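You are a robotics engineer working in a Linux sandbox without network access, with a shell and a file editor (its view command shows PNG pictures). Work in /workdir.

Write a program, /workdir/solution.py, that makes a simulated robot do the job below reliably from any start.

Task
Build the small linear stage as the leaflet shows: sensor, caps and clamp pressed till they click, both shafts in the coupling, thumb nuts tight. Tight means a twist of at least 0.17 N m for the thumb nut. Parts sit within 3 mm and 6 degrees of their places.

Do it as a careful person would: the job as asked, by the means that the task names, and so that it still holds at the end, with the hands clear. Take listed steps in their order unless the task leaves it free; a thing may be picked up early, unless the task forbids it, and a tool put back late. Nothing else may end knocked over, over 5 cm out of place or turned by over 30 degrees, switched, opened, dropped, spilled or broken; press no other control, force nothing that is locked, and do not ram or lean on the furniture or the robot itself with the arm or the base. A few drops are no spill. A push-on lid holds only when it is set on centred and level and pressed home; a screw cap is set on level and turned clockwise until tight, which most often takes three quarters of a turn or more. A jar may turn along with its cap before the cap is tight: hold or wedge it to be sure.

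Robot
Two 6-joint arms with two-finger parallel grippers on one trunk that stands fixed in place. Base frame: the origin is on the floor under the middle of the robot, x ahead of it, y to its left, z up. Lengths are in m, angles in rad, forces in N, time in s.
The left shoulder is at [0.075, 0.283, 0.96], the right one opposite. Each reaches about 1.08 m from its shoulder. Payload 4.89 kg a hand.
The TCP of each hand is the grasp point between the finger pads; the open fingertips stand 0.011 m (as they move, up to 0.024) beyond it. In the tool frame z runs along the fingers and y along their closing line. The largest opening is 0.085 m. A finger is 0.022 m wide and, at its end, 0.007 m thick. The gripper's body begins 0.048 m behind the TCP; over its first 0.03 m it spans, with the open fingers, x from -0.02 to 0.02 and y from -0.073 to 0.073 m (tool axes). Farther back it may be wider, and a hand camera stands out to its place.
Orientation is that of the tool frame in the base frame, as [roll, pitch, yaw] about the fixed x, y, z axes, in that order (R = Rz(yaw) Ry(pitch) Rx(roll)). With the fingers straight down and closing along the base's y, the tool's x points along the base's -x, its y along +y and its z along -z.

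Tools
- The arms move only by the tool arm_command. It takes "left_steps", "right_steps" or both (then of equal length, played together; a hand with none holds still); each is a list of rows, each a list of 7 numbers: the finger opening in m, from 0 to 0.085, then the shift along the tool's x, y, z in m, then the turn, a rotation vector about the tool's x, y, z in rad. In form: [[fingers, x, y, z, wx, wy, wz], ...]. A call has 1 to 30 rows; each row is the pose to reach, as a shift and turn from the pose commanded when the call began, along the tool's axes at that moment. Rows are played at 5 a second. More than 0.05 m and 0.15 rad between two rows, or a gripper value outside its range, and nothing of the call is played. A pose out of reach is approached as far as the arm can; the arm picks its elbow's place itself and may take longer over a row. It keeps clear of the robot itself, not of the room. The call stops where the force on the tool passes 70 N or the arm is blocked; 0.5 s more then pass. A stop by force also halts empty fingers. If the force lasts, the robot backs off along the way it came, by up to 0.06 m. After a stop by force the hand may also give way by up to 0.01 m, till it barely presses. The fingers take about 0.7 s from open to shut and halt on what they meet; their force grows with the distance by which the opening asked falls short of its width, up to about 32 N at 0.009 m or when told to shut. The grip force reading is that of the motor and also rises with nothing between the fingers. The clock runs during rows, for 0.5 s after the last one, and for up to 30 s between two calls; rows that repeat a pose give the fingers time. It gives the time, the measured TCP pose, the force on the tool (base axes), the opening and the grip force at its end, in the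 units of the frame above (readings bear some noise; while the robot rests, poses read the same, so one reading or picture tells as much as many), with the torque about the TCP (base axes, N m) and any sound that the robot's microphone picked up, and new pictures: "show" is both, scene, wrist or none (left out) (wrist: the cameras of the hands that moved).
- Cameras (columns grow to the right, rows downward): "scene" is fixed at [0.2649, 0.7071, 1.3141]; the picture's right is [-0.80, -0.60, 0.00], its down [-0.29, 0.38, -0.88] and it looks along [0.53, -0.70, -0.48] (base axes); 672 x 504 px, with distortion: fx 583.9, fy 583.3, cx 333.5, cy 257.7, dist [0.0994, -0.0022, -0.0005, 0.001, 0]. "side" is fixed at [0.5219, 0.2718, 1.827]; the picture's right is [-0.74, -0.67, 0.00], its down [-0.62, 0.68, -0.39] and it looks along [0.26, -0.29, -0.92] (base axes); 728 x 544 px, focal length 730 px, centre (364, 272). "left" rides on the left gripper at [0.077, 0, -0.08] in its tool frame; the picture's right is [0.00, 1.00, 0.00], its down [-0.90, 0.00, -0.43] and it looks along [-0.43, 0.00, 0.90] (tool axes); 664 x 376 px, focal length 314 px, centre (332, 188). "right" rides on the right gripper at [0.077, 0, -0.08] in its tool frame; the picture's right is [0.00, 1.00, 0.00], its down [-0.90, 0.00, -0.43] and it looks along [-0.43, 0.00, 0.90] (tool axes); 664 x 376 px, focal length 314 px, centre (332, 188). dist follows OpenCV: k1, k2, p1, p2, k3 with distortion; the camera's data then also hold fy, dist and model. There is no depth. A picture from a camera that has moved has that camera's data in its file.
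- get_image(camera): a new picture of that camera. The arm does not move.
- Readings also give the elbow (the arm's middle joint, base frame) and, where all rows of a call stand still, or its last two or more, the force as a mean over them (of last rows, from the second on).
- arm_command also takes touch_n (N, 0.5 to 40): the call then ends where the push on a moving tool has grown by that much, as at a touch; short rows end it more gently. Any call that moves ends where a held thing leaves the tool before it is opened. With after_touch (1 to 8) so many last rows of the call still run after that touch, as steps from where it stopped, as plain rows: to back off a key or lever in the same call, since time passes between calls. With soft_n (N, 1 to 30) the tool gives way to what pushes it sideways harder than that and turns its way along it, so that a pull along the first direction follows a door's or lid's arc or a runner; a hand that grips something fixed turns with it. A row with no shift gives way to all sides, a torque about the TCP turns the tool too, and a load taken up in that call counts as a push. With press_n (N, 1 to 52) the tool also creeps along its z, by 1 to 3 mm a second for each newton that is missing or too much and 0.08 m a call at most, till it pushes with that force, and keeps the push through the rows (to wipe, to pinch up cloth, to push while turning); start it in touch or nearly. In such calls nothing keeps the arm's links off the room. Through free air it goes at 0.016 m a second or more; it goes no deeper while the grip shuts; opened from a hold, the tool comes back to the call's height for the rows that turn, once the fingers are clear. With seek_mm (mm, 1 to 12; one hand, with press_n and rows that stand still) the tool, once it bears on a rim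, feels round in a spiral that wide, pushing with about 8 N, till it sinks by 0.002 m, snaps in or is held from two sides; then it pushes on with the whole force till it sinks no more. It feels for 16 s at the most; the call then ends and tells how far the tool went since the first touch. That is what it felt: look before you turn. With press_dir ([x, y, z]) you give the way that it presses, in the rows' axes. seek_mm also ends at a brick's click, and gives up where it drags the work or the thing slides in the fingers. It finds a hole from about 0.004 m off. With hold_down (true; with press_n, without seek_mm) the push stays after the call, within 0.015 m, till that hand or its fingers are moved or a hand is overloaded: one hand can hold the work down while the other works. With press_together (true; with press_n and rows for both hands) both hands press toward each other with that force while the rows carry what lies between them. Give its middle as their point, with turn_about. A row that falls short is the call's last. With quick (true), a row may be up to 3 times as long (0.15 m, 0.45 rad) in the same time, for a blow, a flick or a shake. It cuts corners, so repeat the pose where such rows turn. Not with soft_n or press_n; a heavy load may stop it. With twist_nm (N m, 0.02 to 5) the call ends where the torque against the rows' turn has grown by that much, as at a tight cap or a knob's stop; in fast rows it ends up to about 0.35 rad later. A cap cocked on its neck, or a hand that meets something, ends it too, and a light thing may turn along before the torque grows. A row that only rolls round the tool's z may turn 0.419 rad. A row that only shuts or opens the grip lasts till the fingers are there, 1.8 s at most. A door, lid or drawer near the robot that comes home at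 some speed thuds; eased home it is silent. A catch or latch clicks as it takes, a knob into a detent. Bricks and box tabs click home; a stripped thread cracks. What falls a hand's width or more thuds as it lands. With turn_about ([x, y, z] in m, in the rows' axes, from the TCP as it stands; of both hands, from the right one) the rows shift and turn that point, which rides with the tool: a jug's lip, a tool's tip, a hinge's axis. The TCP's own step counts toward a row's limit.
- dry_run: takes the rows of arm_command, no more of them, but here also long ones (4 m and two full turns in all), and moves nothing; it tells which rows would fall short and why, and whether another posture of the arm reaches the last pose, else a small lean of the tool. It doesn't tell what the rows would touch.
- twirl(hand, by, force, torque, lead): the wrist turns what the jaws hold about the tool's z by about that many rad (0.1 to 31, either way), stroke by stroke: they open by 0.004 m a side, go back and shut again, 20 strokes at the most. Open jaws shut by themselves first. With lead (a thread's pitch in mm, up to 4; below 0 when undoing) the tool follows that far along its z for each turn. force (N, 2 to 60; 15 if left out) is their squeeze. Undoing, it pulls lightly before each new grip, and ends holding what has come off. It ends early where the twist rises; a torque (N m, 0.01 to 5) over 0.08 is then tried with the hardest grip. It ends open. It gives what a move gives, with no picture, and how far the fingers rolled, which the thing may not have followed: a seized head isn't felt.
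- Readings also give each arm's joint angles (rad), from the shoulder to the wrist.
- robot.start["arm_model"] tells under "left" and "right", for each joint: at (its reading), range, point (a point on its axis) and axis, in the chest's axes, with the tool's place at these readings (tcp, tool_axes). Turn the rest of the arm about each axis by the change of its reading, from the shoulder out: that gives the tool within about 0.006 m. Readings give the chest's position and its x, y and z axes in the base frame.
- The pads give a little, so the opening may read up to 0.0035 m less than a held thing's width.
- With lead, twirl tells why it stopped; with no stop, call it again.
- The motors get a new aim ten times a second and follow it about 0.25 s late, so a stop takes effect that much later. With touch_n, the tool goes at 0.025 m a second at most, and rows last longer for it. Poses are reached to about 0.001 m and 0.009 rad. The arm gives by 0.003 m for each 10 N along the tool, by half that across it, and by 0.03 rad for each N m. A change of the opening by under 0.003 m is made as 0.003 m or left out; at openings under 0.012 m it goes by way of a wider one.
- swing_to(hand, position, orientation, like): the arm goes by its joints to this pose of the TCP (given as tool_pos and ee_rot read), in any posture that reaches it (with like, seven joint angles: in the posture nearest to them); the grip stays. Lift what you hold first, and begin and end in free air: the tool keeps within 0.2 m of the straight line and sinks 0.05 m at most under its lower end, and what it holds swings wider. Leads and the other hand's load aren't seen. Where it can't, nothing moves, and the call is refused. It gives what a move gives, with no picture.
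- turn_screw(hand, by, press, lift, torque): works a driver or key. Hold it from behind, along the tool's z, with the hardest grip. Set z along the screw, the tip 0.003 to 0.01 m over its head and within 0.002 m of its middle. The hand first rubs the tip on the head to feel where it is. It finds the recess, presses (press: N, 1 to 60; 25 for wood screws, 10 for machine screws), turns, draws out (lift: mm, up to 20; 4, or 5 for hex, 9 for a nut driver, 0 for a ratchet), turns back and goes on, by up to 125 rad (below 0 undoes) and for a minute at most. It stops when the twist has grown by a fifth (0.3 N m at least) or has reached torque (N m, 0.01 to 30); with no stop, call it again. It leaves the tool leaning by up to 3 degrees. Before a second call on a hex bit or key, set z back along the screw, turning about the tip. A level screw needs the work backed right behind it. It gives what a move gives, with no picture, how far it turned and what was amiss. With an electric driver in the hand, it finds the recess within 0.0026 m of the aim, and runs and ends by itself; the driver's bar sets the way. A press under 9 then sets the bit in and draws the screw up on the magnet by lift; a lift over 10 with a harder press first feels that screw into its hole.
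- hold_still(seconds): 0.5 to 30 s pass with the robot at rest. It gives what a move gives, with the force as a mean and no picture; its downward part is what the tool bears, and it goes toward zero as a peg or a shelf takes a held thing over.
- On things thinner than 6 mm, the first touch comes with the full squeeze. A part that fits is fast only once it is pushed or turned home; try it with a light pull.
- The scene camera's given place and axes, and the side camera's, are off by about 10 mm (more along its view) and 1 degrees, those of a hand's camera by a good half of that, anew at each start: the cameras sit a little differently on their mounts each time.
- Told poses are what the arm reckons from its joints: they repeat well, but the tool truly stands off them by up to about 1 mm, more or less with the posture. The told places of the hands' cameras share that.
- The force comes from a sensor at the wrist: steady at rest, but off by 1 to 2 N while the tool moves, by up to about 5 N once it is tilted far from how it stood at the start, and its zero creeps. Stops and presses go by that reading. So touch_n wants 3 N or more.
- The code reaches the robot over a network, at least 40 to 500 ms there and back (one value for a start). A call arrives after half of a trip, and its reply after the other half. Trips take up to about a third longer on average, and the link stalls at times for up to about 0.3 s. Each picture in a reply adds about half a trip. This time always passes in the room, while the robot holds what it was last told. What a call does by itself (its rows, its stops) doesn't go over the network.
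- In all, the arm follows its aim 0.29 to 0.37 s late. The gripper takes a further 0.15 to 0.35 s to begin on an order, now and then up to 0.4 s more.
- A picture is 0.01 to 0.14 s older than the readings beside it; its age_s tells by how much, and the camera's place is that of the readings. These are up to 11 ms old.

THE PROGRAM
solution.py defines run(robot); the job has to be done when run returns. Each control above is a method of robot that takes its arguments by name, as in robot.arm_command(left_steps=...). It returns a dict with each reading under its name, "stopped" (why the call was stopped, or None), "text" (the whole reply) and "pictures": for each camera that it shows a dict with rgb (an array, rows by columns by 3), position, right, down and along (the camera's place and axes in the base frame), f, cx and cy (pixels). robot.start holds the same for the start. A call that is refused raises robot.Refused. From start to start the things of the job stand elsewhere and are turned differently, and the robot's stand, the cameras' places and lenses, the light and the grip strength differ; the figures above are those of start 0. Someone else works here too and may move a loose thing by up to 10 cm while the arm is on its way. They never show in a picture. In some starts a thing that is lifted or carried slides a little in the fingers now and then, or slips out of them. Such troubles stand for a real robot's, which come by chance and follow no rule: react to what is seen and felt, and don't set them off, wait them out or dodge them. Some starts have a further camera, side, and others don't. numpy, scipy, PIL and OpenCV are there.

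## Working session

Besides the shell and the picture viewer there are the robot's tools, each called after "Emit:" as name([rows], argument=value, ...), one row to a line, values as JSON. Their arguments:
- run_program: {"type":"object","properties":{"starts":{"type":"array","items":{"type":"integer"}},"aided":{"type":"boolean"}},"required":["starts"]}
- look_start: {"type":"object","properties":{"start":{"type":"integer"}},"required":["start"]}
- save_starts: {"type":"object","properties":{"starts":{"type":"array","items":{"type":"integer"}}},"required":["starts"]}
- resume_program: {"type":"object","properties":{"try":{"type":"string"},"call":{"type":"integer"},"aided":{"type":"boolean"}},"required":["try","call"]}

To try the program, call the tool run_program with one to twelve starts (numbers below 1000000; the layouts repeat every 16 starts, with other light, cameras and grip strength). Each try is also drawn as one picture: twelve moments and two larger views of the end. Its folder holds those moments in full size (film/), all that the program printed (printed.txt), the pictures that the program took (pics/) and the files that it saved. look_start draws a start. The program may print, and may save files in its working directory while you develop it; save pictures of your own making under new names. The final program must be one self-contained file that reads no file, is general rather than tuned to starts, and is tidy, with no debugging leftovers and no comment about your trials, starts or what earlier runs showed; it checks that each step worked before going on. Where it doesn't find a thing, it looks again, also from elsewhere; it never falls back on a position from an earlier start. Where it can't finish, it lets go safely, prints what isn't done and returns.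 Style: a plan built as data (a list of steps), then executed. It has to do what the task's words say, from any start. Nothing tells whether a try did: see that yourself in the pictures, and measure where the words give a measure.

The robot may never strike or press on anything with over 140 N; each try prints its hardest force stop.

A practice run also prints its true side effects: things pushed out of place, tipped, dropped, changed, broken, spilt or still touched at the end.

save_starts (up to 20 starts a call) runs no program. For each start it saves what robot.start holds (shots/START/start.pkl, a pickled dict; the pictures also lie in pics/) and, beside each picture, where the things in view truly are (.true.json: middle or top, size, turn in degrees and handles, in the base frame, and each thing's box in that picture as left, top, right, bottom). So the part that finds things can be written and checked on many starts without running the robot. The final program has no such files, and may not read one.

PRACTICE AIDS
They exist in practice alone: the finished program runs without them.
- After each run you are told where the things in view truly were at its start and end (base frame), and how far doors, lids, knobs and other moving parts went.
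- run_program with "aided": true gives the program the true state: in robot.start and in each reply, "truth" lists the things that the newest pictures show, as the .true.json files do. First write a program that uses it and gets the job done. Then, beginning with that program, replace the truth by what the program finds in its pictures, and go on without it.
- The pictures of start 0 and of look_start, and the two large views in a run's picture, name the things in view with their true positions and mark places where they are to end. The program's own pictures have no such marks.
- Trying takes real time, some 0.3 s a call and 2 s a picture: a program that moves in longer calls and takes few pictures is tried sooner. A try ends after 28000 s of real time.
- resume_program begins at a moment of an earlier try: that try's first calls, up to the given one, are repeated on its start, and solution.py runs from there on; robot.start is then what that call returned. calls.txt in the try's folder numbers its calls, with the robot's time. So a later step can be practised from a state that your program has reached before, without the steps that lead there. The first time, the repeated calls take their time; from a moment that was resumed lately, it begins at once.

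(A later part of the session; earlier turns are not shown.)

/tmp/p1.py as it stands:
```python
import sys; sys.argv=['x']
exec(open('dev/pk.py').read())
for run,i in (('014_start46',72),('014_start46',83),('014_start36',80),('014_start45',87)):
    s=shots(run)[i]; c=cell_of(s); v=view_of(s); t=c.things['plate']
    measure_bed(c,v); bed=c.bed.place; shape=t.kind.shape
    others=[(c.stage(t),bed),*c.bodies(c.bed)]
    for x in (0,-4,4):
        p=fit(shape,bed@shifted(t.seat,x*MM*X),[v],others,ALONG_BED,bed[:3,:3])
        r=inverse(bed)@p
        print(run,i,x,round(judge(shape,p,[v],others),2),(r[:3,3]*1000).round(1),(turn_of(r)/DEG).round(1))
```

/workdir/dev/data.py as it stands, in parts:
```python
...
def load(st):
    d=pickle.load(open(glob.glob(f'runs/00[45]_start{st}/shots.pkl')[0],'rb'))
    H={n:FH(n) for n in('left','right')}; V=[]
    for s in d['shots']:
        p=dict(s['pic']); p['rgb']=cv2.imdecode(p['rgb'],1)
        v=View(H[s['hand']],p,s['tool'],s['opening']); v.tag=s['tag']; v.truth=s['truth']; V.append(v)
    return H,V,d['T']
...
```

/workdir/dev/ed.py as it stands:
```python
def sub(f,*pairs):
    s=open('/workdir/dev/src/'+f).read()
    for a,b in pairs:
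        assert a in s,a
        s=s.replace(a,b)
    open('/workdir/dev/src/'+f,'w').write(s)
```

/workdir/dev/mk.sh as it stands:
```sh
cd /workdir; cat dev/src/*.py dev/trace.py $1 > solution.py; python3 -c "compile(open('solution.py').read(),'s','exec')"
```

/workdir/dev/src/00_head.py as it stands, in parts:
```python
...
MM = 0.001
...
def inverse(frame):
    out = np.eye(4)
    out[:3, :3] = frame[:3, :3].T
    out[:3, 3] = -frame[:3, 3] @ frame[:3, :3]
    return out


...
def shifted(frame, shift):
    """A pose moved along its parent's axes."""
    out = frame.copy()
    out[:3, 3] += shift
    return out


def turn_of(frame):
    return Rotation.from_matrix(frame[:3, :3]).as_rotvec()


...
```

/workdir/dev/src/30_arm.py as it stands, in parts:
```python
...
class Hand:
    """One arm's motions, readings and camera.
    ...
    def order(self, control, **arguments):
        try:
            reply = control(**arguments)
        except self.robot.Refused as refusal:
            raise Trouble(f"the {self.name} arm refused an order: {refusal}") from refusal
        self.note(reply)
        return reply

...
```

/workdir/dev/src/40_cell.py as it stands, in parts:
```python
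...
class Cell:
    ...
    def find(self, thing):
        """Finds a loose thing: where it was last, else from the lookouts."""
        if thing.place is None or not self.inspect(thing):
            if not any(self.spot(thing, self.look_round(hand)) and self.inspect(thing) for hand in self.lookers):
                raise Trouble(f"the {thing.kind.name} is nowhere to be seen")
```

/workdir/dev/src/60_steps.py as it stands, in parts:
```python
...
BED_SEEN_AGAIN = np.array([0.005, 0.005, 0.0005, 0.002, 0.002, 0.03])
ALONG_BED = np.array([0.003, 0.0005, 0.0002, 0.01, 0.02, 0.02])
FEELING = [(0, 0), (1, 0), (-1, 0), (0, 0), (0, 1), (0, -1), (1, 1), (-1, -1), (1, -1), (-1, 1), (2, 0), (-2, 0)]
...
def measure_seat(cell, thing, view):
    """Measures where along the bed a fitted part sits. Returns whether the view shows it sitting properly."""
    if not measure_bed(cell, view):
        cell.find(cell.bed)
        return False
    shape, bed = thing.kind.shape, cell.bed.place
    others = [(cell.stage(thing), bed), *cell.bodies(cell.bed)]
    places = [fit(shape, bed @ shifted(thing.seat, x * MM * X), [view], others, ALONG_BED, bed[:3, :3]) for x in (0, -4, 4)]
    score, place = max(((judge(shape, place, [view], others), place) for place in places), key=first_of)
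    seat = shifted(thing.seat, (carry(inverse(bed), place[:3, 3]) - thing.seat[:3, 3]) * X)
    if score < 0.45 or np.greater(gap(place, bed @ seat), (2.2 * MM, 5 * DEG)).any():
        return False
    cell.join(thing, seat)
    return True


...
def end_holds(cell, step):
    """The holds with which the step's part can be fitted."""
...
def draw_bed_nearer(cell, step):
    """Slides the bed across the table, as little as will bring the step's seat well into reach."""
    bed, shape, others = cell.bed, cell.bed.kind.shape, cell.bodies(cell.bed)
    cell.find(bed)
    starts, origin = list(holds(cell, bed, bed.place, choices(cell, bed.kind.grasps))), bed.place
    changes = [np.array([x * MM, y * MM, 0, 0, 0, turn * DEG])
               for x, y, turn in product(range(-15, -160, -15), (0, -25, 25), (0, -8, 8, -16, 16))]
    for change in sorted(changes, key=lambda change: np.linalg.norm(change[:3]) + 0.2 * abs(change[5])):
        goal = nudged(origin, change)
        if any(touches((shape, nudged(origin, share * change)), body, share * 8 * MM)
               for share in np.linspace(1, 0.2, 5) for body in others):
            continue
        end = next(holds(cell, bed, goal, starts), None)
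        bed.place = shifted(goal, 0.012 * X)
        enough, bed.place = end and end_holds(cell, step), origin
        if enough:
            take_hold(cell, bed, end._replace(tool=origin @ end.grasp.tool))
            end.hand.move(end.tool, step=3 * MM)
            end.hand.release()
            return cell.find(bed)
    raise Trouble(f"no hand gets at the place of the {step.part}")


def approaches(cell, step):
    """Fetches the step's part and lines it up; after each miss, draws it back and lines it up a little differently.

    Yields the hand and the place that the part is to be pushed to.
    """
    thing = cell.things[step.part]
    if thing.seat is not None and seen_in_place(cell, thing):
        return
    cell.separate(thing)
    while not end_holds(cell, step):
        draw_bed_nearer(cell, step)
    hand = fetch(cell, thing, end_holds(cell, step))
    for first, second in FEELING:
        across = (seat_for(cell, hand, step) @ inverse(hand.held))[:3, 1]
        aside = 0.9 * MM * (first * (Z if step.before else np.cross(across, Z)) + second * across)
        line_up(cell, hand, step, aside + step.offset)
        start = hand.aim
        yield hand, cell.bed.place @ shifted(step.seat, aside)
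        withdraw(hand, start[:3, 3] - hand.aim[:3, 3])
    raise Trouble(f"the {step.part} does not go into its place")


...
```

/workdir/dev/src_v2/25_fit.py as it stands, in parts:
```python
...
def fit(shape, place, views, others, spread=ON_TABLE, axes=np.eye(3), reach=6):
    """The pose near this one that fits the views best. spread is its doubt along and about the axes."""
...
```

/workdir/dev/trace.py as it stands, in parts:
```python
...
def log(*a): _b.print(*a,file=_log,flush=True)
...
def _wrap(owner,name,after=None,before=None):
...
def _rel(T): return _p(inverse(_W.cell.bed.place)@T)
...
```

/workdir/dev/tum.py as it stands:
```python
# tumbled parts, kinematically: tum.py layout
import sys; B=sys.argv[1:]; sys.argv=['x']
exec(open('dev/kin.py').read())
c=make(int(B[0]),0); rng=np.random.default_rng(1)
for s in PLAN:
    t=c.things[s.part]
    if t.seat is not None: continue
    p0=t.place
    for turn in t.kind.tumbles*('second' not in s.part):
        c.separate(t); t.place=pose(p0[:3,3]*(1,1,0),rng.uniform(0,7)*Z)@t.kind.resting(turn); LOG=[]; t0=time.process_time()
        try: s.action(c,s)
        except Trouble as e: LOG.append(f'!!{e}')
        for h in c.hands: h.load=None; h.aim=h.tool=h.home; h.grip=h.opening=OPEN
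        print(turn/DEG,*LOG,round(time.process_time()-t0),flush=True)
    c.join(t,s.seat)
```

View /workdir/dev/m1.png

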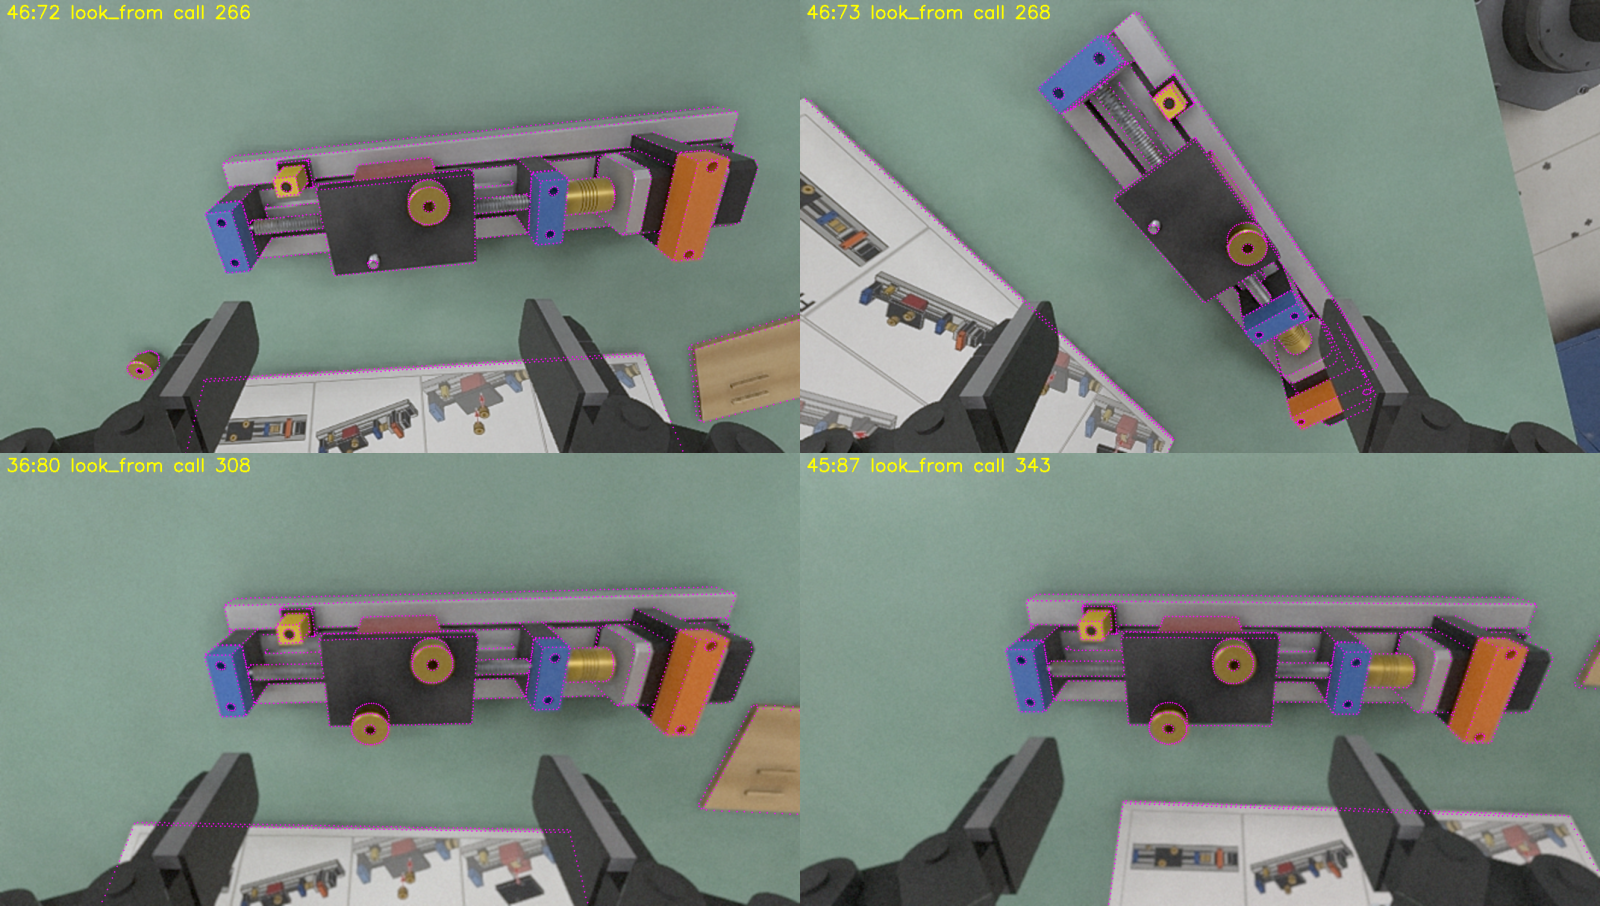

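```bash
cd /workdir && export OMP_NUM_THREADS=1 && cat > /tmp/e.py <<'EOF'
exec(open('dev/ed.py').read())
sub('60_steps.py',('ALONG_BED = np.array([0.003, 0.0005, 0.0002, 0.01, 0.02, 0.02])','''ON_BED = np.array([0.003, 0.0005, 0.0002, 0.01, 0.02, 0.02])
ALONG_BED = np.array([0.003, 0.00003, 0.00003, 0.001, 0.001, 0.001])'''),
('''    places = [fit(shape, bed @ shifted(thing.seat, x * MM * X), [view], others, ALONG_BED, bed[:3, :3]) for x in (0, -4, 4)]
''','''    places = [fit(shape, bed @ shifted(thing.seat, x * MM * X), [view], others, spread, bed[:3, :3])
              for x, spread in ((0, ALONG_BED), (0, ON_BED), (-4, ON_BED), (4, ON_BED))]
'''),
('''            return cell.find(bed)
''','''            cell.find(bed)
            if end_holds(cell, step):
                return
            break
'''),('    while not end_holds(cell, step):','    if not end_holds(cell, step):'))
EOF
python3 /tmp/e.py; sed -i 's/for x in (0,-4,4):/for x in (0,):/' /tmp/p1.py; python3 /tmp/p1.py; for s in 32 41 44; do echo == $s; grep -B3 -A3 'left the tool' runs/014_start$s/log.txt | cut -c1-170; done; grep -h 'left the tool' runs/01[0-3]*/log.txt | cut -c1-200; head -c 1500 runs/014_start32/calls.txt
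```

```text
014_start46 72 0 0.73 [53.3 -0.  62.7] [-0. -0.  0.]
014_start46 83 0 0.75 [54.8 -0.  62.7] [-0. -0.  0.]
014_start36 80 0 0.78 [54.2  0.  62.7] [-0.  0. -0.]
014_start45 87 0 0.7 [54.4 -0.  62.7] [-0. -0.  0.]
== 32
STEP start_thread first nut call 239 t 535.9 cpu 61
   inspect nut True [ 720.2 -432.4  748.5][-0.  -0.   2.1] pic 67  | true err [-0.8 -0.4 -0.5] tilt 0 on bed [ 405.4 -146.9    9. ]
   grasp right w 0.022 cost 0.0 lean 0 roll 0 spare 268 stop False
      # 247 r {'touch_n': 7} F [-0.5, 0.1, -0.5] M [0.0, -0.09, -0.01] w 0.0 stopped in row 7 (right hand): the held thing left the tool; the commanded pose is now the me
TROUBLE the nut slipped out of the fingers score 0.81 pic 68 call 247
   inspect bed True [881.9 -32.7 739.3][  0.    0.2 -91.8] pic 69  | true err [-0.1 -0.7 -0.7] tilt 0
   spot nut True [ 713.1 -481.9  748.7][  2.5 180.   -0. ] pics [70]  | true err [-0.9  0.1 -0.3] tilt 180 on bed [ 455.6 -152.2    9. ]
--
      at [ 281.5 -122.5    9.3][-129.4  125.    -0.3]
   inspect nut True [ 750.4 -310.4  748.7][ -2.9 180.    0. ] pic 80  | true err [-0.6 -0.4 -0.3] tilt 180 on bed [ 282.4 -121.2    9. ]
   grasp right w 0.022 cost 0.09 lean 0 roll 4 spare 229 stop [ 750.  -310.   765.1] 0
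      # 302 r {} F [-0.4, 0.3, 1.0] M [-0.04, -0.05, -0.01] w 0.0 stopped in row 10 (right hand): the held thing left the tool; the commanded pose is now the measured one
TROUBLE the nut slipped out of the fingers score 0.83 pic 81 call 302
   inspect bed True [881.5 -32.8 739.6][  0.    0.3 -91.8] pic 82  | true err [-0.5 -0.8 -0.4] tilt 0
   inspect nut True [ 753.1 -310.1  749. ][  3.1 179.8   0.1] pic 83  | true err [-0.9 -0.1 -0. ] tilt 180 on bed [ 282.3 -118.2    9. ]
--
      at [ 281.  -123.     9.5][-128.6  125.2    0.2]
   inspect nut True [ 750.1 -310.1  748.7][  6.4 179.9  -0. ] pic 102  | true err [-0.9 -0.1 -0.3] tilt 180 on bed [ 282.4 -121.2    9. ]
   grasp right w 0.022 cost 0.09 lean 0 roll -2 spare 229 stop [ 750.  -310.   765.1] 0
      # 399 r {} F [-0.9, 0.0, 0.3] M [0.0, -0.13, 0.0] w 0.0 stopped in row 5 (right hand): the held thing left the tool; the commanded pose is now the measured one 
TROUBLE the nut slipped out of the fingers score 0.8 pic 103 call 399
   inspect bed True [881.7 -33.  739.3][  0.    0.3 -91.8] pic 104  | true err [-0.3 -1.  -0.7] tilt 0
   spot nut True [ 745.7 -387.3  750.6][ 71.3  67.9 -71.3] pics [105]  | true err [-0.3 -0.3 -0.4] tilt 90 on bed [ 359.5 -123.5   11. ]
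--
STEP start_thread second nut call 457 t 1132.7 cpu 80
   inspect nut True [ 838.4 -400.1  748.4][-0.  -0.  -1.6] pic 116  | true err [-0.6 -0.1 -0.6] tilt 0 on bed [369.3 -30.1   9. ]
   grasp right w 0.022 cost 0.0 lean 0 roll 7 spare 148 stop False
      # 466 r {} F [-1.0, -0.6, -0.4] M [0.08, -0.14, 0.0] w 0.0 stopped in row 11 (right hand): the held thing left the tool; the commanded pose is now the measured one 
TROUBLE the nut slipped out of the fingers score 0.81 pic 117 call 466
   spot nut True [ 863.2 -307.9  750.8][-24.3  87.6  24.3] pics [118]  | true err [ 0.2 -2.9 -0.2] tilt 56 on bed [273.5  -9.5  11. ]
   inspect bed True [881.6 -32.9 739.3][ -0.1   0.1 -91.9] pic 118  | true err [-0.4 -0.9 -0.7] tilt 0
--
   inspect bed True [881.8 -32.9 739.3][ -0.1   0.1 -91.9] pic 121  | true err [-0.2 -0.9 -0.7] tilt 0
   inspect nut True [ 863.2 -305.6  750.7][ 61.   74.2 -61. ] pic 122  | true err [ 0.2 -0.6 -0.3] tilt 90 on bed [273.5  -9.5  11. ]
   grasp right w 0.022 cost 0.09 lean 30 roll 115 spare 96 stop [ 721.8 -221.8  761.7] 60
      # 488 r {} F [-0.8, 0.5, 0.6] M [-0.08, -0.09, 0.0] w 0.0 stopped in row 16 (right hand): the held thing left the tool; the commanded pose is now the measured one {
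TROUBLE the nut slipped out of the fingers score 0.84 pic 123 call 488
   spot nut True [ 857.1 -224.5  750.8][ 79.7  61.9 -79.7] pics [124]  | true err [ 0.1  0.5 -0.2] tilt 90 on bed [193.8 -18.2  11. ]
   inspect bed True [881.7 -32.6 739.2][ -0.1   0.1 -91.9] pic 124  | true err [-0.3 -0.6 -0.8] tilt 0
== 41
STEP set_on screw call 126 t 243.4 cpu 41
   inspect screw True [ 736.9 -130.2  750.3][-0.  -0.  94.2] pic 35  | true err [ 0.1  0.8 -0.7] tilt 0 on bed [ -43.2 -137.8   11. ]
   grasp right w 0.01 cost 0.0 lean 0 roll -95 spare 204 stop False
      # 135 r {} F [0.2, -0.2, 0.0] M [0.01, 0.05, 0.01] w 0.0 stopped in row 17 (right hand): the held thing left the tool; the commanded pose is now the measured one 
TROUBLE the screw slipped out of the fingers score 0.44 pic 36 call 135
   spot screw False [ 778.8 -195.1  750.8][   0.2   -0.  -164.6] pics [37]  | true err [ 10.8 -13.2  -8.2] tilt 45 on bed [   6.6 -104.8   19. ]
   inspect bed True [ 876.4 -178.2  735.5][  0.3  -0.2 -91.7] pic 37  | true err [ 3.4  0.8 -4.5] tilt 0
== 44
      at [-245.8 -141.2    5.3][  0.    0.4 -91.5]
   inspect plate True [719.4  90.2 744.5][  0.1   0.  179.5] pic 73  | true err [ 0.4  0.2 -0.5] tilt 0 on bed [-244.5 -143.8    5. ]
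   grasp right w 0.058 cost 0.0 lean 0 roll -29 spare 93 stop False
      # 291 r {} F [0.4, 0.0, 0.3] M [-0.04, 0.08, -0.01] w 0.0228 stopped in row 7 (right hand): the held thing left the tool; the commanded pose is now the measured one
TROUBLE the plate slipped out of the fingers score 0.95 pic 74 call 291
   spot plate True [734.2 102.7 745. ][ 0.  -0.  90.4] pics [75]  | true err [15.2 14.7 -0. ] tilt 0 on bed [-242.5 -143.8    5. ]
   inspect bed True [ 865.8 -152.6  738.7][ -0.1   0.2 -88.9] pic 75  | true err [-1.2 -0.6 -1.3] tilt 0
      # 380 r {} F [0.8, 0.2, -0.5] M [-0.02, 0.13, 0.03] w 0.0 stopped in row 6 (right hand): the held thing left the tool; the commanded pose is now the measured one 
      # 46 r {} F [0.5, 0.1, -0.3] M [0.0, 0.05, 0.02] w 0.0384 stopped in row 13 (right hand): the held thing left the tool; the commanded pose is now the measured one {'heard': 'thud'}
1 0.1 s get_image
2 0.3 s get_image
3 3.5 s arm_command
4 7.4 s arm_command
5 7.5 s get_image
6 10.3 s arm_command
7 10.4 s get_image
8 14.0 s arm_command
9 14.1 s get_image
10 16.7 s arm_command
11 16.8 s get_image
12 20.6 s arm_command
13 23.5 s arm_command
14 23.6 s get_image
15 26.4 s arm_command
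16 26.5 s get_image
17 29.9 s arm_command
18 30.0 s get_image
19 64.3 s arm_command
20 68.1 s arm_command
21 68.2 s get_image
22 72.8 s arm_command
23 73.0 s get_image
24 74.1 s arm_command
25 77.2 s arm_command
26 78.8 s arm_command
27 80.9 s arm_command
28 84.4 s arm_command
29 84.5 s get_image
30 86.8 s arm_command
31 87.0 s get_image
32 88.3 s arm_command
33 90.4 s arm_command
34 92.7 s arm_command
35 95.6 s arm_command
36 96.7 s arm_command
37 98.2 s arm_command
38 102.5 s arm_command
39 102.6 s get_image
40 108.7 s arm_command
41 108.8 s get_image
42 110.0 s arm_command
43 113.2 s arm_command
44 115.3 s arm_command
45 117.4 s arm_command
46 123.0 s arm_command
47 123.1 s get_image
48 125.5 s arm_command
49 125.6 s get_image
50 127.3 s arm_command
51 130.3 s arm_command
52 130.4 s get_image
53 132.1 s arm_command
54 133.6 s arm_command
55 133.7 s get_image
56 139.4 s arm_command
57 143.8 s arm_command
58 143.9 s get_image
59 148.8 s arm_command
60 154.8 s arm_command
61 154.9 s get_image
62 156.1 s arm_command
63 159.2 s arm_command
64 160.5 s arm_command
65 162.6 s arm_command
66 168.4 s arm_command
67 170.1 s arm_command
68 170.2 s get_image
69 172.3 s arm_command
70 172.4
```

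```bash
cd /workdir && export OMP_NUM_THREADS=1 && cat > dev/inject.py <<'EOF'

# ======================= DEV: let go of the load at random moments, to practise the recovery
_I=dict(fuse=None,left=5,rng=None,p=.3)
def _arm_fuse(r,c,t,hold):
    if _I['rng'] is None: _I['rng']=np.random.default_rng(int(abs(c.bed.place[0,3])*1e6))
    _I['fuse']=int(_I['rng'].integers(0,30)) if t is not c.bed and _I['left'] and _I['rng'].random()<_I['p'] else None
_wrap(None,'take_hold',_arm_fuse)
_play0=Hand.play
def _play(h,poses,**o):
    if h.load and _I['fuse'] is not None and not o:
        _I['fuse']-=len(poses)
        if _I['fuse']<0:
            k=len(poses)+_I['fuse']; poses=(poses+poses[-1:]*3)[:k+3]; _I['fuse']=None; _I['left']-=1
            st=[inverse(h.aim)@g for g in poses]
            rows=[[float(v) for v in (0 if i<k else min(h.opening+.012,.085),*s[:3,3],*turn_of(s))] for i,s in enumerate(st)]
            h.order(h.robot.arm_command,**{h.name+'_steps':rows}); h.aim=poses[-1]
            log('INJECT drop',h.load.kind.name,_rel(h.load.place))
            return _play0(h,[h.aim]*6)
    return _play0(h,poses,**o)
Hand.play=_play
EOF
sh dev/mk.sh dev/inject.py; (timeout 500 python3 dev/tum.py 3 > /tmp/t3.txt 2>&1 & timeout 560 python3 dev/kin.py 0 32 .1 q > /tmp/t13.txt 2>&1; wait); cat /tmp/t3.txt /tmp/t13.txt
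```

```text
[90.  0.  0.] sensR45* sensR0 6
[ 0. 90.  0.] sensR0 sensR45* sensR0 6
[180.   0.   0.] sensR45* sensR30* sensR0 7
[90.  0.  0.] carrR45 carrR0 5
[ 0. 90.  0.] carrL45 carrL0 5
[ 0. 90.  0.] capR30* capL0 4
[90.  0.  0.] capR45 capL0 5
[ 0. 90.  0.] coupL45 coupL0 6
[ -0. -90.  -0.] motoL60 motoL0 2
[ 0. 90.  0.] clamR15*[askew 7 cant 2] clamR30* clamL0 4
[90.  0.  0.] clamR15 clamR45 clamL0 5
[ 0. 90.  0.] nutR30 nutR0 2
[  0. 180.   0.] nutR30* nutR30 nutR0 2
```

Emit:
run_program(starts=[48,49,50,51,52,53,54,55,56,57,58,59], aided=true)

```text
start 48: the program ran to its end; ended at 1363 s after 421 calls; force stops 0; side effects: none; picture: runs/015_start48/film.png
truly, at the start (base frame, m): stage bed middle [0.881, -0.032, 0.778], turned -92.0 degrees; small carriage middle [0.889, -0.509, 0.767], turned 44.0 degrees; lead screw middle [0.781, 0.061, 0.751], turned 82.0 degrees; shaft coupling middle [0.97, 0.284, 0.757], turned -145.0 degrees; stepper motor middle [0.686, -0.052, 0.761], turned -79.0 degrees; stage plate middle [0.909, 0.36, 0.761], turned -63.0 degrees; limit sensor middle [0.686, -0.186, 0.755], turned -38.0 degrees; bearing cap middle [0.773, -0.226, 0.748], turned 75.0 degrees; bearing cap middle [1.015, -0.392, 0.748], turned 55.0 degrees; motor clamp middle [0.707, 0.045, 0.748], turned 10.0 degrees; thumb nut middle [0.839, -0.4, 0.749], turned 75.0 degrees; thumb nut middle [0.721, -0.432, 0.749], turned 19.0 degrees
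truly, at the end (base frame, m): stage bed middle [0.882, -0.032, 0.778], turned -92.0 degrees; small carriage middle [0.88, -0.087, 0.787], turned -91.0 degrees; lead screw middle [0.88, -0.085, 0.786], turned -92.0 degrees; shaft coupling middle [0.884, 0.031, 0.785], turned 177.0 degrees; stepper motor middle [0.885, 0.076, 0.786], turned -91.0 degrees; stage plate middle [0.88, -0.087, 0.803], turned 89.0 degrees; limit sensor middle [0.851, -0.153, 0.775], turned -92.0 degrees; bearing cap middle [0.877, -0.191, 0.799], turned 88.0 degrees; bearing cap middle [0.883, 0.004, 0.799], turned 88.0 degrees; motor clamp middle [0.885, 0.078, 0.815], turned 88.0 degrees; thumb nut middle [0.9, -0.106, 0.817], turned 180.0 degrees; thumb nut middle [0.86, -0.069, 0.817], turned 125.0 degrees
The linear stage is built.

start 49: the program ran to its end; ended at 1434 s after 626 calls; force stops 0; side effects: none; picture: runs/015_start49/film.png
truly, at the start (base frame, m): stage bed middle [0.817, 0.039, 0.778], turned -79.0 degrees; small carriage middle [0.747, -0.19, 0.767], turned 23.0 degrees; lead screw middle [0.674, 0.23, 0.751], turned -86.0 degrees; shaft coupling middle [0.938, 0.306, 0.757], turned -155.0 degrees; stepper motor middle [0.767, 0.318, 0.761], turned -102.0 degrees; stage plate middle [0.891, 0.39, 0.761], turned -73.0 degrees; limit sensor middle [0.888, -0.362, 0.755], turned -163.0 degrees; bearing cap middle [0.952, -0.191, 0.748], turned 31.0 degrees; bearing cap middle [0.801, -0.352, 0.748], turned 125.0 degrees; motor clamp middle [0.957, 0.028, 0.748], turned -69.0 degrees; thumb nut middle [0.757, -0.296, 0.749], turned 139.0 degrees; thumb nut middle [0.698, -0.071, 0.749], turned 116.0 degrees; parts rest middle [0.904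, 0.347, 0.748], turned -73.0 degrees
truly, at the end (base frame, m): 
Stopped: the plate does not go into its place. Not done: plate (set_on), first nut (start_thread), first nut (tighten), plate (true_up), second nut (start_thread), second nut (tighten), plate (true_up), coupling (true_up)

start 50: the program ran to its end; ended at 609 s after 230 calls; force stops 0; side effects: none; picture: runs/015_start50/film.png
truly, at the start (base frame, m): stage bed middle [0.834, -0.014, 0.778], turned -88.0 degrees; small carriage middle [0.698, -0.275, 0.767], turned 10.0 degrees; lead screw middle [0.734, -0.017, 0.751], turned -85.0 degrees; shaft coupling middle [0.854, 0.285, 0.757], turned -162.0 degrees; stepper motor middle [0.669, -0.041, 0.761], turned 92.0 degrees; stage plate middle [0.818, 0.375, 0.761], turned -80.0 degrees; limit sensor middle [0.868, -0.261, 0.755], turned -84.0 degrees; bearing cap middle [0.988, -0.373, 0.748], turned 154.0 degrees; bearing cap middle [0.653, -0.142, 0.748], turned -151.0 degrees; motor clamp middle [0.65, 0.116, 0.748], turned -14.0 degrees; thumb nut middle [1.082, -0.312, 0.749], turned 148.0 degrees; thumb nut middle [0.731, -0.182, 0.749], turned -63.0 degrees; parts rest middle [0.826, 0.331, 0.748], turned -80.0 degrees
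truly, at the end (base frame, m): stage bed middle [0.834, -0.014, 0.778], turned -88.0 degrees; small carriage middle [0.835, -0.068, 0.787], turned 91.0 degrees; lead screw middle [0.835, -0.065, 0.786], turned -89.0 degrees; shaft coupling middle [0.831, 0.08, 0.776], turned -178.0 degrees; stepper motor middle [0.669, -0.041, 0.761], turned 92.0 degrees; stage plate middle [0.818, 0.375, 0.761], turned -80.0 degrees; limit sensor middle [0.81, -0.136, 0.775], turned -88.0 degrees; bearing cap middle [0.838, -0.173, 0.799], turned -88.0 degrees; bearing cap middle [0.833, 0.023, 0.799], turned -88.0 degrees; motor clamp middle [0.65, 0.116, 0.748], turned -14.0 degrees; thumb nut middle [1.082, -0.312, 0.749], turned 148.0 degrees; thumb nut middle [0.731, -0.182, 0.749], turned -63.0 degrees; parts rest middle [0.826, 0.331, 0.748], turned -80.0 degrees
Stopped: the fingers did not close on the coupling as they should. Not done: coupling (slide_on), motor (slide_on), coupling (true_up), motor (true_up), clamp (click_in), carriage (true_up), plate (set_on), first nut (start_thread), first nut (tighten), plate (true_up), second nut (start_thread), second nut (tighten), plate (true_up), coupling (true_up)

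start 51: the program ran to its end; ended at 1187 s after 378 calls; force stops 0; side effects: none; picture: runs/015_start51/film.png
truly, at the start (base frame, m): stage bed middle [0.817, 0.014, 0.778], turned -89.0 degrees; small carriage middle [0.665, -0.047, 0.767], turned -151.0 degrees; lead screw middle [0.672, 0.118, 0.751], turned 121.0 degrees; shaft coupling middle [0.954, 0.308, 0.757], turned -151.0 degrees; stepper motor middle [0.722, 0.295, 0.761], turned -154.0 degrees; stage plate middle [0.902, 0.39, 0.761], turned -69.0 degrees; limit sensor middle [0.755, -0.281, 0.755], turned 130.0 degrees; bearing cap middle [0.671, -0.17, 0.748], turned 97.0 degrees; bearing cap middle [0.799, -0.317, 0.748], turned 85.0 degrees; motor clamp middle [0.918, -0.098, 0.748], turned 145.0 degrees; thumb nut middle [0.86, -0.356, 0.749], turned -44.0 degrees; thumb nut middle [0.796, -0.241, 0.749], turned 176.0 degrees; parts rest middle [0.917, 0.347, 0.748], turned -69.0 degrees
truly, at the end (base frame, m): stage bed middle [0.817, 0.014, 0.778], turned -89.0 degrees; small carriage middle [0.818, -0.04, 0.787], turned -88.0 degrees; lead screw middle [0.818, -0.037, 0.786], turned -89.0 degrees; shaft coupling middle [0.816, 0.079, 0.785], turned 1.0 degrees; stepper motor middle [0.816, 0.123, 0.786], turned -89.0 degrees; stage plate middle [0.818, -0.04, 0.803], turned -88.0 degrees; limit sensor middle [0.792, -0.108, 0.775], turned 91.0 degrees; bearing cap middle [0.82, -0.145, 0.799], turned 91.0 degrees; bearing cap middle [0.816, 0.051, 0.799], turned 91.0 degrees; motor clamp middle [0.815, 0.125, 0.815], turned 91.0 degrees; thumb nut middle [0.797, -0.023, 0.817], turned 51.0 degrees; thumb nut middle [0.838, -0.058, 0.817], turned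 -85.0 degrees
The linear stage is built.

start 52: the program ran to its end; ended at 648 s after 224 calls; force stops 0; side effects: none; picture: runs/015_start52/film.png
truly, at the start (base frame, m): stage bed middle [0.813, -0.058, 0.778], turned -88.0 degrees; small carriage middle [0.661, -0.487, 0.767], turned -63.0 degrees; lead screw middle [0.677, 0.03, 0.751], turned -112.0 degrees; shaft coupling middle [0.94, 0.22, 0.757], turned -175.0 degrees; stepper motor middle [0.717, 0.206, 0.761], turned 176.0 degrees; stage plate middle [0.925, 0.316, 0.761], turned -93.0 degrees; limit sensor middle [0.729, -0.215, 0.755], turned 80.0 degrees; bearing cap middle [0.938, -0.236, 0.748], turned 65.0 degrees; bearing cap middle [1.093, -0.406, 0.748], turned 90.0 degrees; motor clamp middle [0.94, 0.063, 0.748], turned 55.0 degrees; thumb nut middle [0.956, -0.309, 0.749], turned 14.0 degrees; thumb nut middle [0.686, -0.191, 0.749], turned -164.0 degrees
truly, at the end (base frame, m): stage bed middle [0.813, -0.058, 0.778], turned -88.0 degrees; small carriage middle [0.815, -0.112, 0.787], turned -88.0 degrees; lead screw middle [0.815, -0.109, 0.786], turned -88.0 degrees; shaft coupling middle [1.206, 0.059, 0.751], turned 2.0 degrees; stepper motor middle [0.717, 0.206, 0.761], turned 176.0 degrees; stage plate middle [0.925, 0.316, 0.761], turned -93.0 degrees; limit sensor middle [0.79, -0.18, 0.775], turned 92.0 degrees; bearing cap middle [0.819, -0.217, 0.799], turned 92.0 degrees; bearing cap middle [0.812, -0.021, 0.799], turned -88.0 degrees; motor clamp middle [0.94, 0.063, 0.748], turned 55.0 degrees; thumb nut middle [0.956, -0.309, 0.749], turned 14.0 degrees; thumb nut middle [0.686, -0.191, 0.749], turned -164.0 degrees
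Stopped: no hand gets at the coupling. Not done: coupling (slide_on), motor (slide_on), coupling (true_up), motor (true_up), clamp (click_in), carriage (true_up), plate (set_on), first nut (start_thread), first nut (tighten), plate (true_up), second nut (start_thread), second nut (tighten), plate (true_up), coupling (true_up)

start 53: the program ran to its end; ended at 464 s after 192 calls; force stops 0; side effects: none; picture: runs/015_start53/film.png
truly, at the start (base frame, m): stage bed middle [0.831, 0.038, 0.778], turned 92.0 degrees; small carriage middle [0.748, -0.401, 0.767], turned 156.0 degrees; lead screw middle [0.721, -0.055, 0.751], turned -102.0 degrees; shaft coupling middle [0.916, 0.287, 0.757], turned -178.0 degrees; stepper motor middle [0.754, 0.293, 0.761], turned 100.0 degrees; stage plate middle [0.905, 0.384, 0.761], turned -96.0 degrees; limit sensor middle [0.842, -0.265, 0.755], turned -178.0 degrees; bearing cap middle [0.92, -0.219, 0.748], turned 144.0 degrees; bearing cap middle [0.949, -0.152, 0.748], turned 176.0 degrees; motor clamp middle [0.948, 0.127, 0.748], turned -95.0 degrees; thumb nut middle [0.981, -0.363, 0.749], turned -175.0 degrees; thumb nut middle [0.928, -0.289, 0.749], turned 68.0 degrees; parts rest middle [0.901, 0.339, 0.748], turned -96.0 degrees
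truly, at the end (base frame, m): stage bed middle [0.831, 0.038, 0.778], turned 92.0 degrees; small carriage middle [0.829, 0.092, 0.787], turned 92.0 degrees; lead screw middle [0.83, 0.089, 0.786], turned 92.0 degrees; shaft coupling middle [0.916, 0.287, 0.757], turned -178.0 degrees; stepper motor middle [0.754, 0.293, 0.761], turned 100.0 degrees; stage plate middle [0.905, 0.384, 0.761], turned -96.0 degrees; limit sensor middle [0.854, 0.16, 0.775], turned -88.0 degrees; bearing cap middle [0.92, -0.219, 0.748], turned 144.0 degrees; bearing cap middle [0.771, 0.031, 0.761], turned -91.0 degrees; motor clamp middle [0.948, 0.127, 0.748], turned -95.0 degrees; thumb nut middle [0.981, -0.363, 0.749], turned -175.0 degrees; thumb nut middle [0.928, -0.289, 0.749], turned 68.0 degrees
Stopped: there is no room to lay down the cap. Not done: first cap (click_in), second cap (click_in), coupling (slide_on), motor (slide_on), coupling (true_up), motor (true_up), clamp (click_in), carriage (true_up), plate (set_on), first nut (start_thread), first nut (tighten), plate (true_up), second nut (start_thread), second nut (tighten), plate (true_up), coupling (true_up)

start 54: the program ran to its end; ended at 985 s after 331 calls; force stops 0; side effects: none; picture: runs/015_start54/film.png
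truly, at the start (base frame, m): stage bed middle [0.813, -0.046, 0.778], turned -83.0 degrees; small carriage middle [0.749, -0.348, 0.767], turned 78.0 degrees; lead screw middle [0.725, -0.042, 0.751], turned -90.0 degrees; shaft coupling middle [0.998, 0.232, 0.757], turned -170.0 degrees; stepper motor middle [0.736, 0.26, 0.761], turned -169.0 degrees; stage plate middle [0.975, 0.326, 0.761], turned -88.0 degrees; limit sensor middle [0.748, -0.277, 0.755], turned -179.0 degrees; bearing cap middle [0.834, -0.292, 0.748], turned -92.0 degrees; bearing cap middle [0.874, -0.46, 0.748], turned 100.0 degrees; motor clamp middle [0.665, 0.032, 0.748], turned 19.0 degrees; thumb nut middle [0.673, -0.083, 0.749], turned -39.0 degrees; thumb nut middle [0.747, -0.433, 0.749], turned -49.0 degrees
truly, at the end (base frame, m): stage bed middle [0.813, -0.046, 0.778], turned -83.0 degrees; small carriage middle [0.819, -0.1, 0.787], turned 98.0 degrees; lead screw middle [0.819, -0.097, 0.786], turned -83.0 degrees; shaft coupling middle [0.806, 0.017, 0.785], turned -174.0 degrees; stepper motor middle [0.8, 0.062, 0.786], turned -83.0 degrees; stage plate middle [0.819, -0.1, 0.803], turned 98.0 degrees; limit sensor middle [0.801, -0.169, 0.775], turned 96.0 degrees; bearing cap middle [0.832, -0.204, 0.799], turned -83.0 degrees; bearing cap middle [0.809, -0.009, 0.799], turned 97.0 degrees; motor clamp middle [0.8, 0.064, 0.815], turned 97.0 degrees; thumb nut middle [0.797, -0.085, 0.817], turned 41.0 degrees; thumb nut middle [0.842, -0.115, 0.817], turned 34.0 degrees
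The linear stage is built.

start 55: the program ran to its end; ended at 696 s after 295 calls; force stops 0; side effects: none; picture: runs/015_start55/film.png
truly, at the start (base frame, m): stage bed middle [0.831, -0.167, 0.778], turned -89.0 degrees; small carriage middle [0.75, -0.442, 0.767], turned 172.0 degrees; lead screw middle [0.69, -0.183, 0.751], turned -96.0 degrees; shaft coupling middle [0.935, 0.09, 0.757], turned 174.0 degrees; stepper motor middle [0.7, 0.001, 0.761], turned -163.0 degrees; stage plate middle [0.939, 0.187, 0.761], turned -104.0 degrees; limit sensor middle [0.936, -0.173, 0.755], turned -157.0 degrees; bearing cap middle [0.84, -0.411, 0.748], turned -60.0 degrees; bearing cap middle [0.867, -0.692, 0.748], turned -111.0 degrees; motor clamp middle [0.738, 0.12, 0.748], turned -2.0 degrees; thumb nut middle [0.909, -0.402, 0.749], turned 156.0 degrees; thumb nut middle [0.876, -0.634, 0.749], turned -90.0 degrees
truly, at the end (base frame, m): stage bed middle [0.831, -0.167, 0.778], turned -88.0 degrees; small carriage middle [0.833, -0.221, 0.787], turned -88.0 degrees; lead screw middle [0.832, -0.218, 0.786], turned -89.0 degrees; shaft coupling middle [0.935, 0.09, 0.757], turned 174.0 degrees; stepper motor middle [0.7, 0.001, 0.761], turned -163.0 degrees; stage plate middle [0.939, 0.187, 0.761], turned -104.0 degrees; limit sensor middle [0.807, -0.289, 0.775], turned -89.0 degrees; bearing cap middle [0.84, -0.411, 0.748], turned -60.0 degrees; bearing cap middle [0.83, -0.13, 0.799], turned 91.0 degrees; motor clamp middle [0.738, 0.12, 0.748], turned -2.0 degrees; thumb nut middle [0.909, -0.402, 0.749], turned 156.0 degrees; thumb nut middle [0.876, -0.634, 0.749], turned -90.0 degrees
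Stopped: the cap is stuck. Not done: first cap (click_in), second cap (click_in), coupling (slide_on), motor (slide_on), coupling (true_up), motor (true_up), clamp (click_in), carriage (true_up), plate (set_on), first nut (start_thread), first nut (tighten), plate (true_up), second nut (start_thread), second nut (tighten), plate (true_up), coupling (true_up)

start 56: the program ran to its end; ended at 1148 s after 352 calls; force stops 0; side effects: none; picture: runs/015_start56/film.png
truly, at the start (base frame, m): stage bed middle [0.848, 0.003, 0.778], turned -87.0 degrees; small carriage middle [0.746, 0.021, 0.767], turned 174.0 degrees; lead screw middle [0.943, 0.099, 0.751], turned -97.0 degrees; shaft coupling middle [0.944, 0.311, 0.757], turned 159.0 degrees; stepper motor middle [0.785, 0.328, 0.761], turned -90.0 degrees; stage plate middle [0.972, 0.404, 0.761], turned -119.0 degrees; limit sensor middle [0.709, -0.223, 0.755], turned -17.0 degrees; bearing cap middle [0.924, -0.239, 0.748], turned -128.0 degrees; bearing cap middle [0.769, -0.33, 0.748], turned 113.0 degrees; motor clamp middle [0.736, 0.127, 0.748], turned 173.0 degrees; thumb nut middle [0.855, -0.269, 0.749], turned -80.0 degrees; thumb nut middle [0.92, -0.406, 0.749], turned 179.0 degrees; parts rest middle [0.95, 0.364, 0.748], turned -119.0 degrees
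truly, at the end (base frame, m): stage bed middle [0.849, 0.002, 0.778], turned -87.0 degrees; small carriage middle [0.852, -0.053, 0.787], turned 94.0 degrees; lead screw middle [0.852, -0.049, 0.786], turned -87.0 degrees; shaft coupling middle [0.845, 0.066, 0.785], turned -177.0 degrees; stepper motor middle [0.842, 0.111, 0.786], turned -87.0 degrees; stage plate middle [0.852, -0.053, 0.803], turned -86.0 degrees; limit sensor middle [0.829, -0.12, 0.775], turned -87.0 degrees; bearing cap middle [0.847, 0.039, 0.799], turned -87.0 degrees; bearing cap middle [0.858, -0.156, 0.799], turned 93.0 degrees; motor clamp middle [0.842, 0.113, 0.815], turned -87.0 degrees; thumb nut middle [0.831, -0.036, 0.817], turned 22.0 degrees; thumb nut middle [0.873, -0.069, 0.817], turned -76.0 degrees
The linear stage is built.

start 57: the program ran to its end; ended at 915 s after 354 calls; force stops 0; side effects: none; picture: runs/015_start57/film.png
truly, at the start (base frame, m): stage bed middle [0.874, -0.179, 0.778], turned -91.0 degrees; small carriage middle [0.932, -0.639, 0.767], turned 76.0 degrees; lead screw middle [0.737, -0.134, 0.751], turned 94.0 degrees; shaft coupling middle [0.938, 0.128, 0.757], turned -173.0 degrees; stepper motor middle [0.738, 0.15, 0.761], turned 104.0 degrees; stage plate middle [0.92, 0.223, 0.761], turned -91.0 degrees; limit sensor middle [0.889, -0.565, 0.755], turned 56.0 degrees; bearing cap middle [0.642, -0.103, 0.748], turned -9.0 degrees; bearing cap middle [0.955, -0.445, 0.748], turned -68.0 degrees; motor clamp middle [0.918, 0.05, 0.748], turned 85.0 degrees; thumb nut middle [0.694, -0.31, 0.749], turned 70.0 degrees; thumb nut middle [0.687, -0.415, 0.749], turned -88.0 degrees
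truly, at the end (base frame, m): stage bed middle [0.874, -0.179, 0.778], turned -91.0 degrees; small carriage middle [0.872, -0.233, 0.787], turned 89.0 degrees; lead screw middle [0.872, -0.23, 0.786], turned -91.0 degrees; shaft coupling middle [0.875, -0.114, 0.785], turned 177.0 degrees; stepper motor middle [0.877, -0.069, 0.786], turned -91.0 degrees; stage plate middle [0.804, -0.182, 0.745], turned 91.0 degrees; limit sensor middle [0.844, -0.299, 0.775], turned 89.0 degrees; bearing cap middle [0.87, -0.338, 0.799], turned -91.0 degrees; bearing cap middle [0.875, -0.142, 0.799], turned -91.0 degrees; motor clamp middle [0.877, -0.068, 0.815], turned 88.0 degrees; thumb nut middle [0.694, -0.31, 0.749], turned 70.0 degrees; thumb nut middle [0.687, -0.415, 0.749], turned -88.0 degrees
Stopped: no hand gets at the plate. Not done: plate (set_on), first nut (start_thread), first nut (tighten), plate (true_up), second nut (start_thread), second nut (tighten), plate (true_up), coupling (true_up)

start 58: the program ran to its end; ended at 1168 s after 380 calls; force stops 0; side effects: none; picture: runs/015_start58/film.png
truly, at the start (base frame, m): stage bed middle [0.885, -0.2, 0.778], turned -90.0 degrees; small carriage middle [0.767, -0.455, 0.767], turned 62.0 degrees; lead screw middle [0.75, -0.258, 0.751], turned -80.0 degrees; shaft coupling middle [0.85, 0.106, 0.757], turned 162.0 degrees; stepper motor middle [0.782, -0.059, 0.761], turned -65.0 degrees; stage plate middle [0.873, 0.2, 0.761], turned -116.0 degrees; limit sensor middle [0.979, -0.458, 0.755], turned 162.0 degrees; bearing cap middle [0.922, -0.493, 0.748], turned -68.0 degrees; bearing cap middle [0.97, -0.302, 0.748], turned -52.0 degrees; motor clamp middle [0.991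, 0.13, 0.748], turned -11.0 degrees; thumb nut middle [0.812, -0.342, 0.749], turned 175.0 degrees; thumb nut middle [0.869, -0.639, 0.749], turned 8.0 degrees; parts rest middle [0.853, 0.16, 0.748], turned -116.0 degrees
truly, at the end (base frame, m): stage bed middle [0.886, -0.2, 0.778], turned -90.0 degrees; small carriage middle [0.886, -0.254, 0.787], turned 91.0 degrees; lead screw middle [0.886, -0.251, 0.786], turned -90.0 degrees; shaft coupling middle [0.886, -0.137, 0.785], turned 0.0 degrees; stepper motor middle [0.887, -0.091, 0.786], turned -90.0 degrees; stage plate middle [0.886, -0.255, 0.803], turned -90.0 degrees; limit sensor middle [0.858, -0.321, 0.775], turned 90.0 degrees; bearing cap middle [0.886, -0.163, 0.799], turned 90.0 degrees; bearing cap middle [0.885, -0.359, 0.799], turned 90.0 degrees; motor clamp middle [0.886, -0.089, 0.815], turned -90.0 degrees; thumb nut middle [0.865, -0.237, 0.817], turned -113.0 degrees; thumb nut middle [0.906, -0.272, 0.817], turned 112.0 degrees
The linear stage is built.

start 59: the program ran to its end; ended at 1191 s after 377 calls; force stops 0; side effects: none; picture: runs/015_start59/film.png
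truly, at the start (base frame, m): stage bed middle [0.846, -0.091, 0.778], turned -90.0 degrees; small carriage middle [0.827, -0.445, 0.767], turned -124.0 degrees; lead screw middle [0.733, -0.117, 0.751], turned 109.0 degrees; shaft coupling middle [0.855, 0.152, 0.757], turned -170.0 degrees; stepper motor middle [0.709, 0.089, 0.761], turned 57.0 degrees; stage plate middle [0.832, 0.246, 0.761], turned -88.0 degrees; limit sensor middle [0.959, -0.21, 0.755], turned -45.0 degrees; bearing cap middle [0.741, -0.269, 0.748], turned 44.0 degrees; bearing cap middle [0.664, -0.461, 0.748], turned 64.0 degrees; motor clamp middle [0.938, 0.169, 0.748], turned -169.0 degrees; thumb nut middle [0.924, -0.295, 0.749], turned -145.0 degrees; thumb nut middle [1.07, -0.364, 0.749], turned -98.0 degrees; parts rest middle [0.834, 0.201, 0.748], turned -88.0 degrees
truly, at the end (base frame, m): stage bed middle [0.847, -0.091, 0.778], turned -90.0 degrees; small carriage middle [0.847, -0.145, 0.787], turned -89.0 degrees; lead screw middle [0.847, -0.142, 0.786], turned -90.0 degrees; shaft coupling middle [0.847, -0.027, 0.785], turned 180.0 degrees; stepper motor middle [0.846, 0.018, 0.786], turned -90.0 degrees; stage plate middle [0.847, -0.145, 0.803], turned 91.0 degrees; limit sensor middle [0.82, -0.212, 0.775], turned -89.0 degrees; bearing cap middle [0.848, -0.25, 0.799], turned 90.0 degrees; bearing cap middle [0.846, -0.054, 0.799], turned 90.0 degrees; motor clamp middle [0.846, 0.02, 0.815], turned -90.0 degrees; thumb nut middle [0.827, -0.127, 0.817], turned -34.0 degrees; thumb nut middle [0.867, -0.162, 0.817], turned -36.0 degrees
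The linear stage is built.
```

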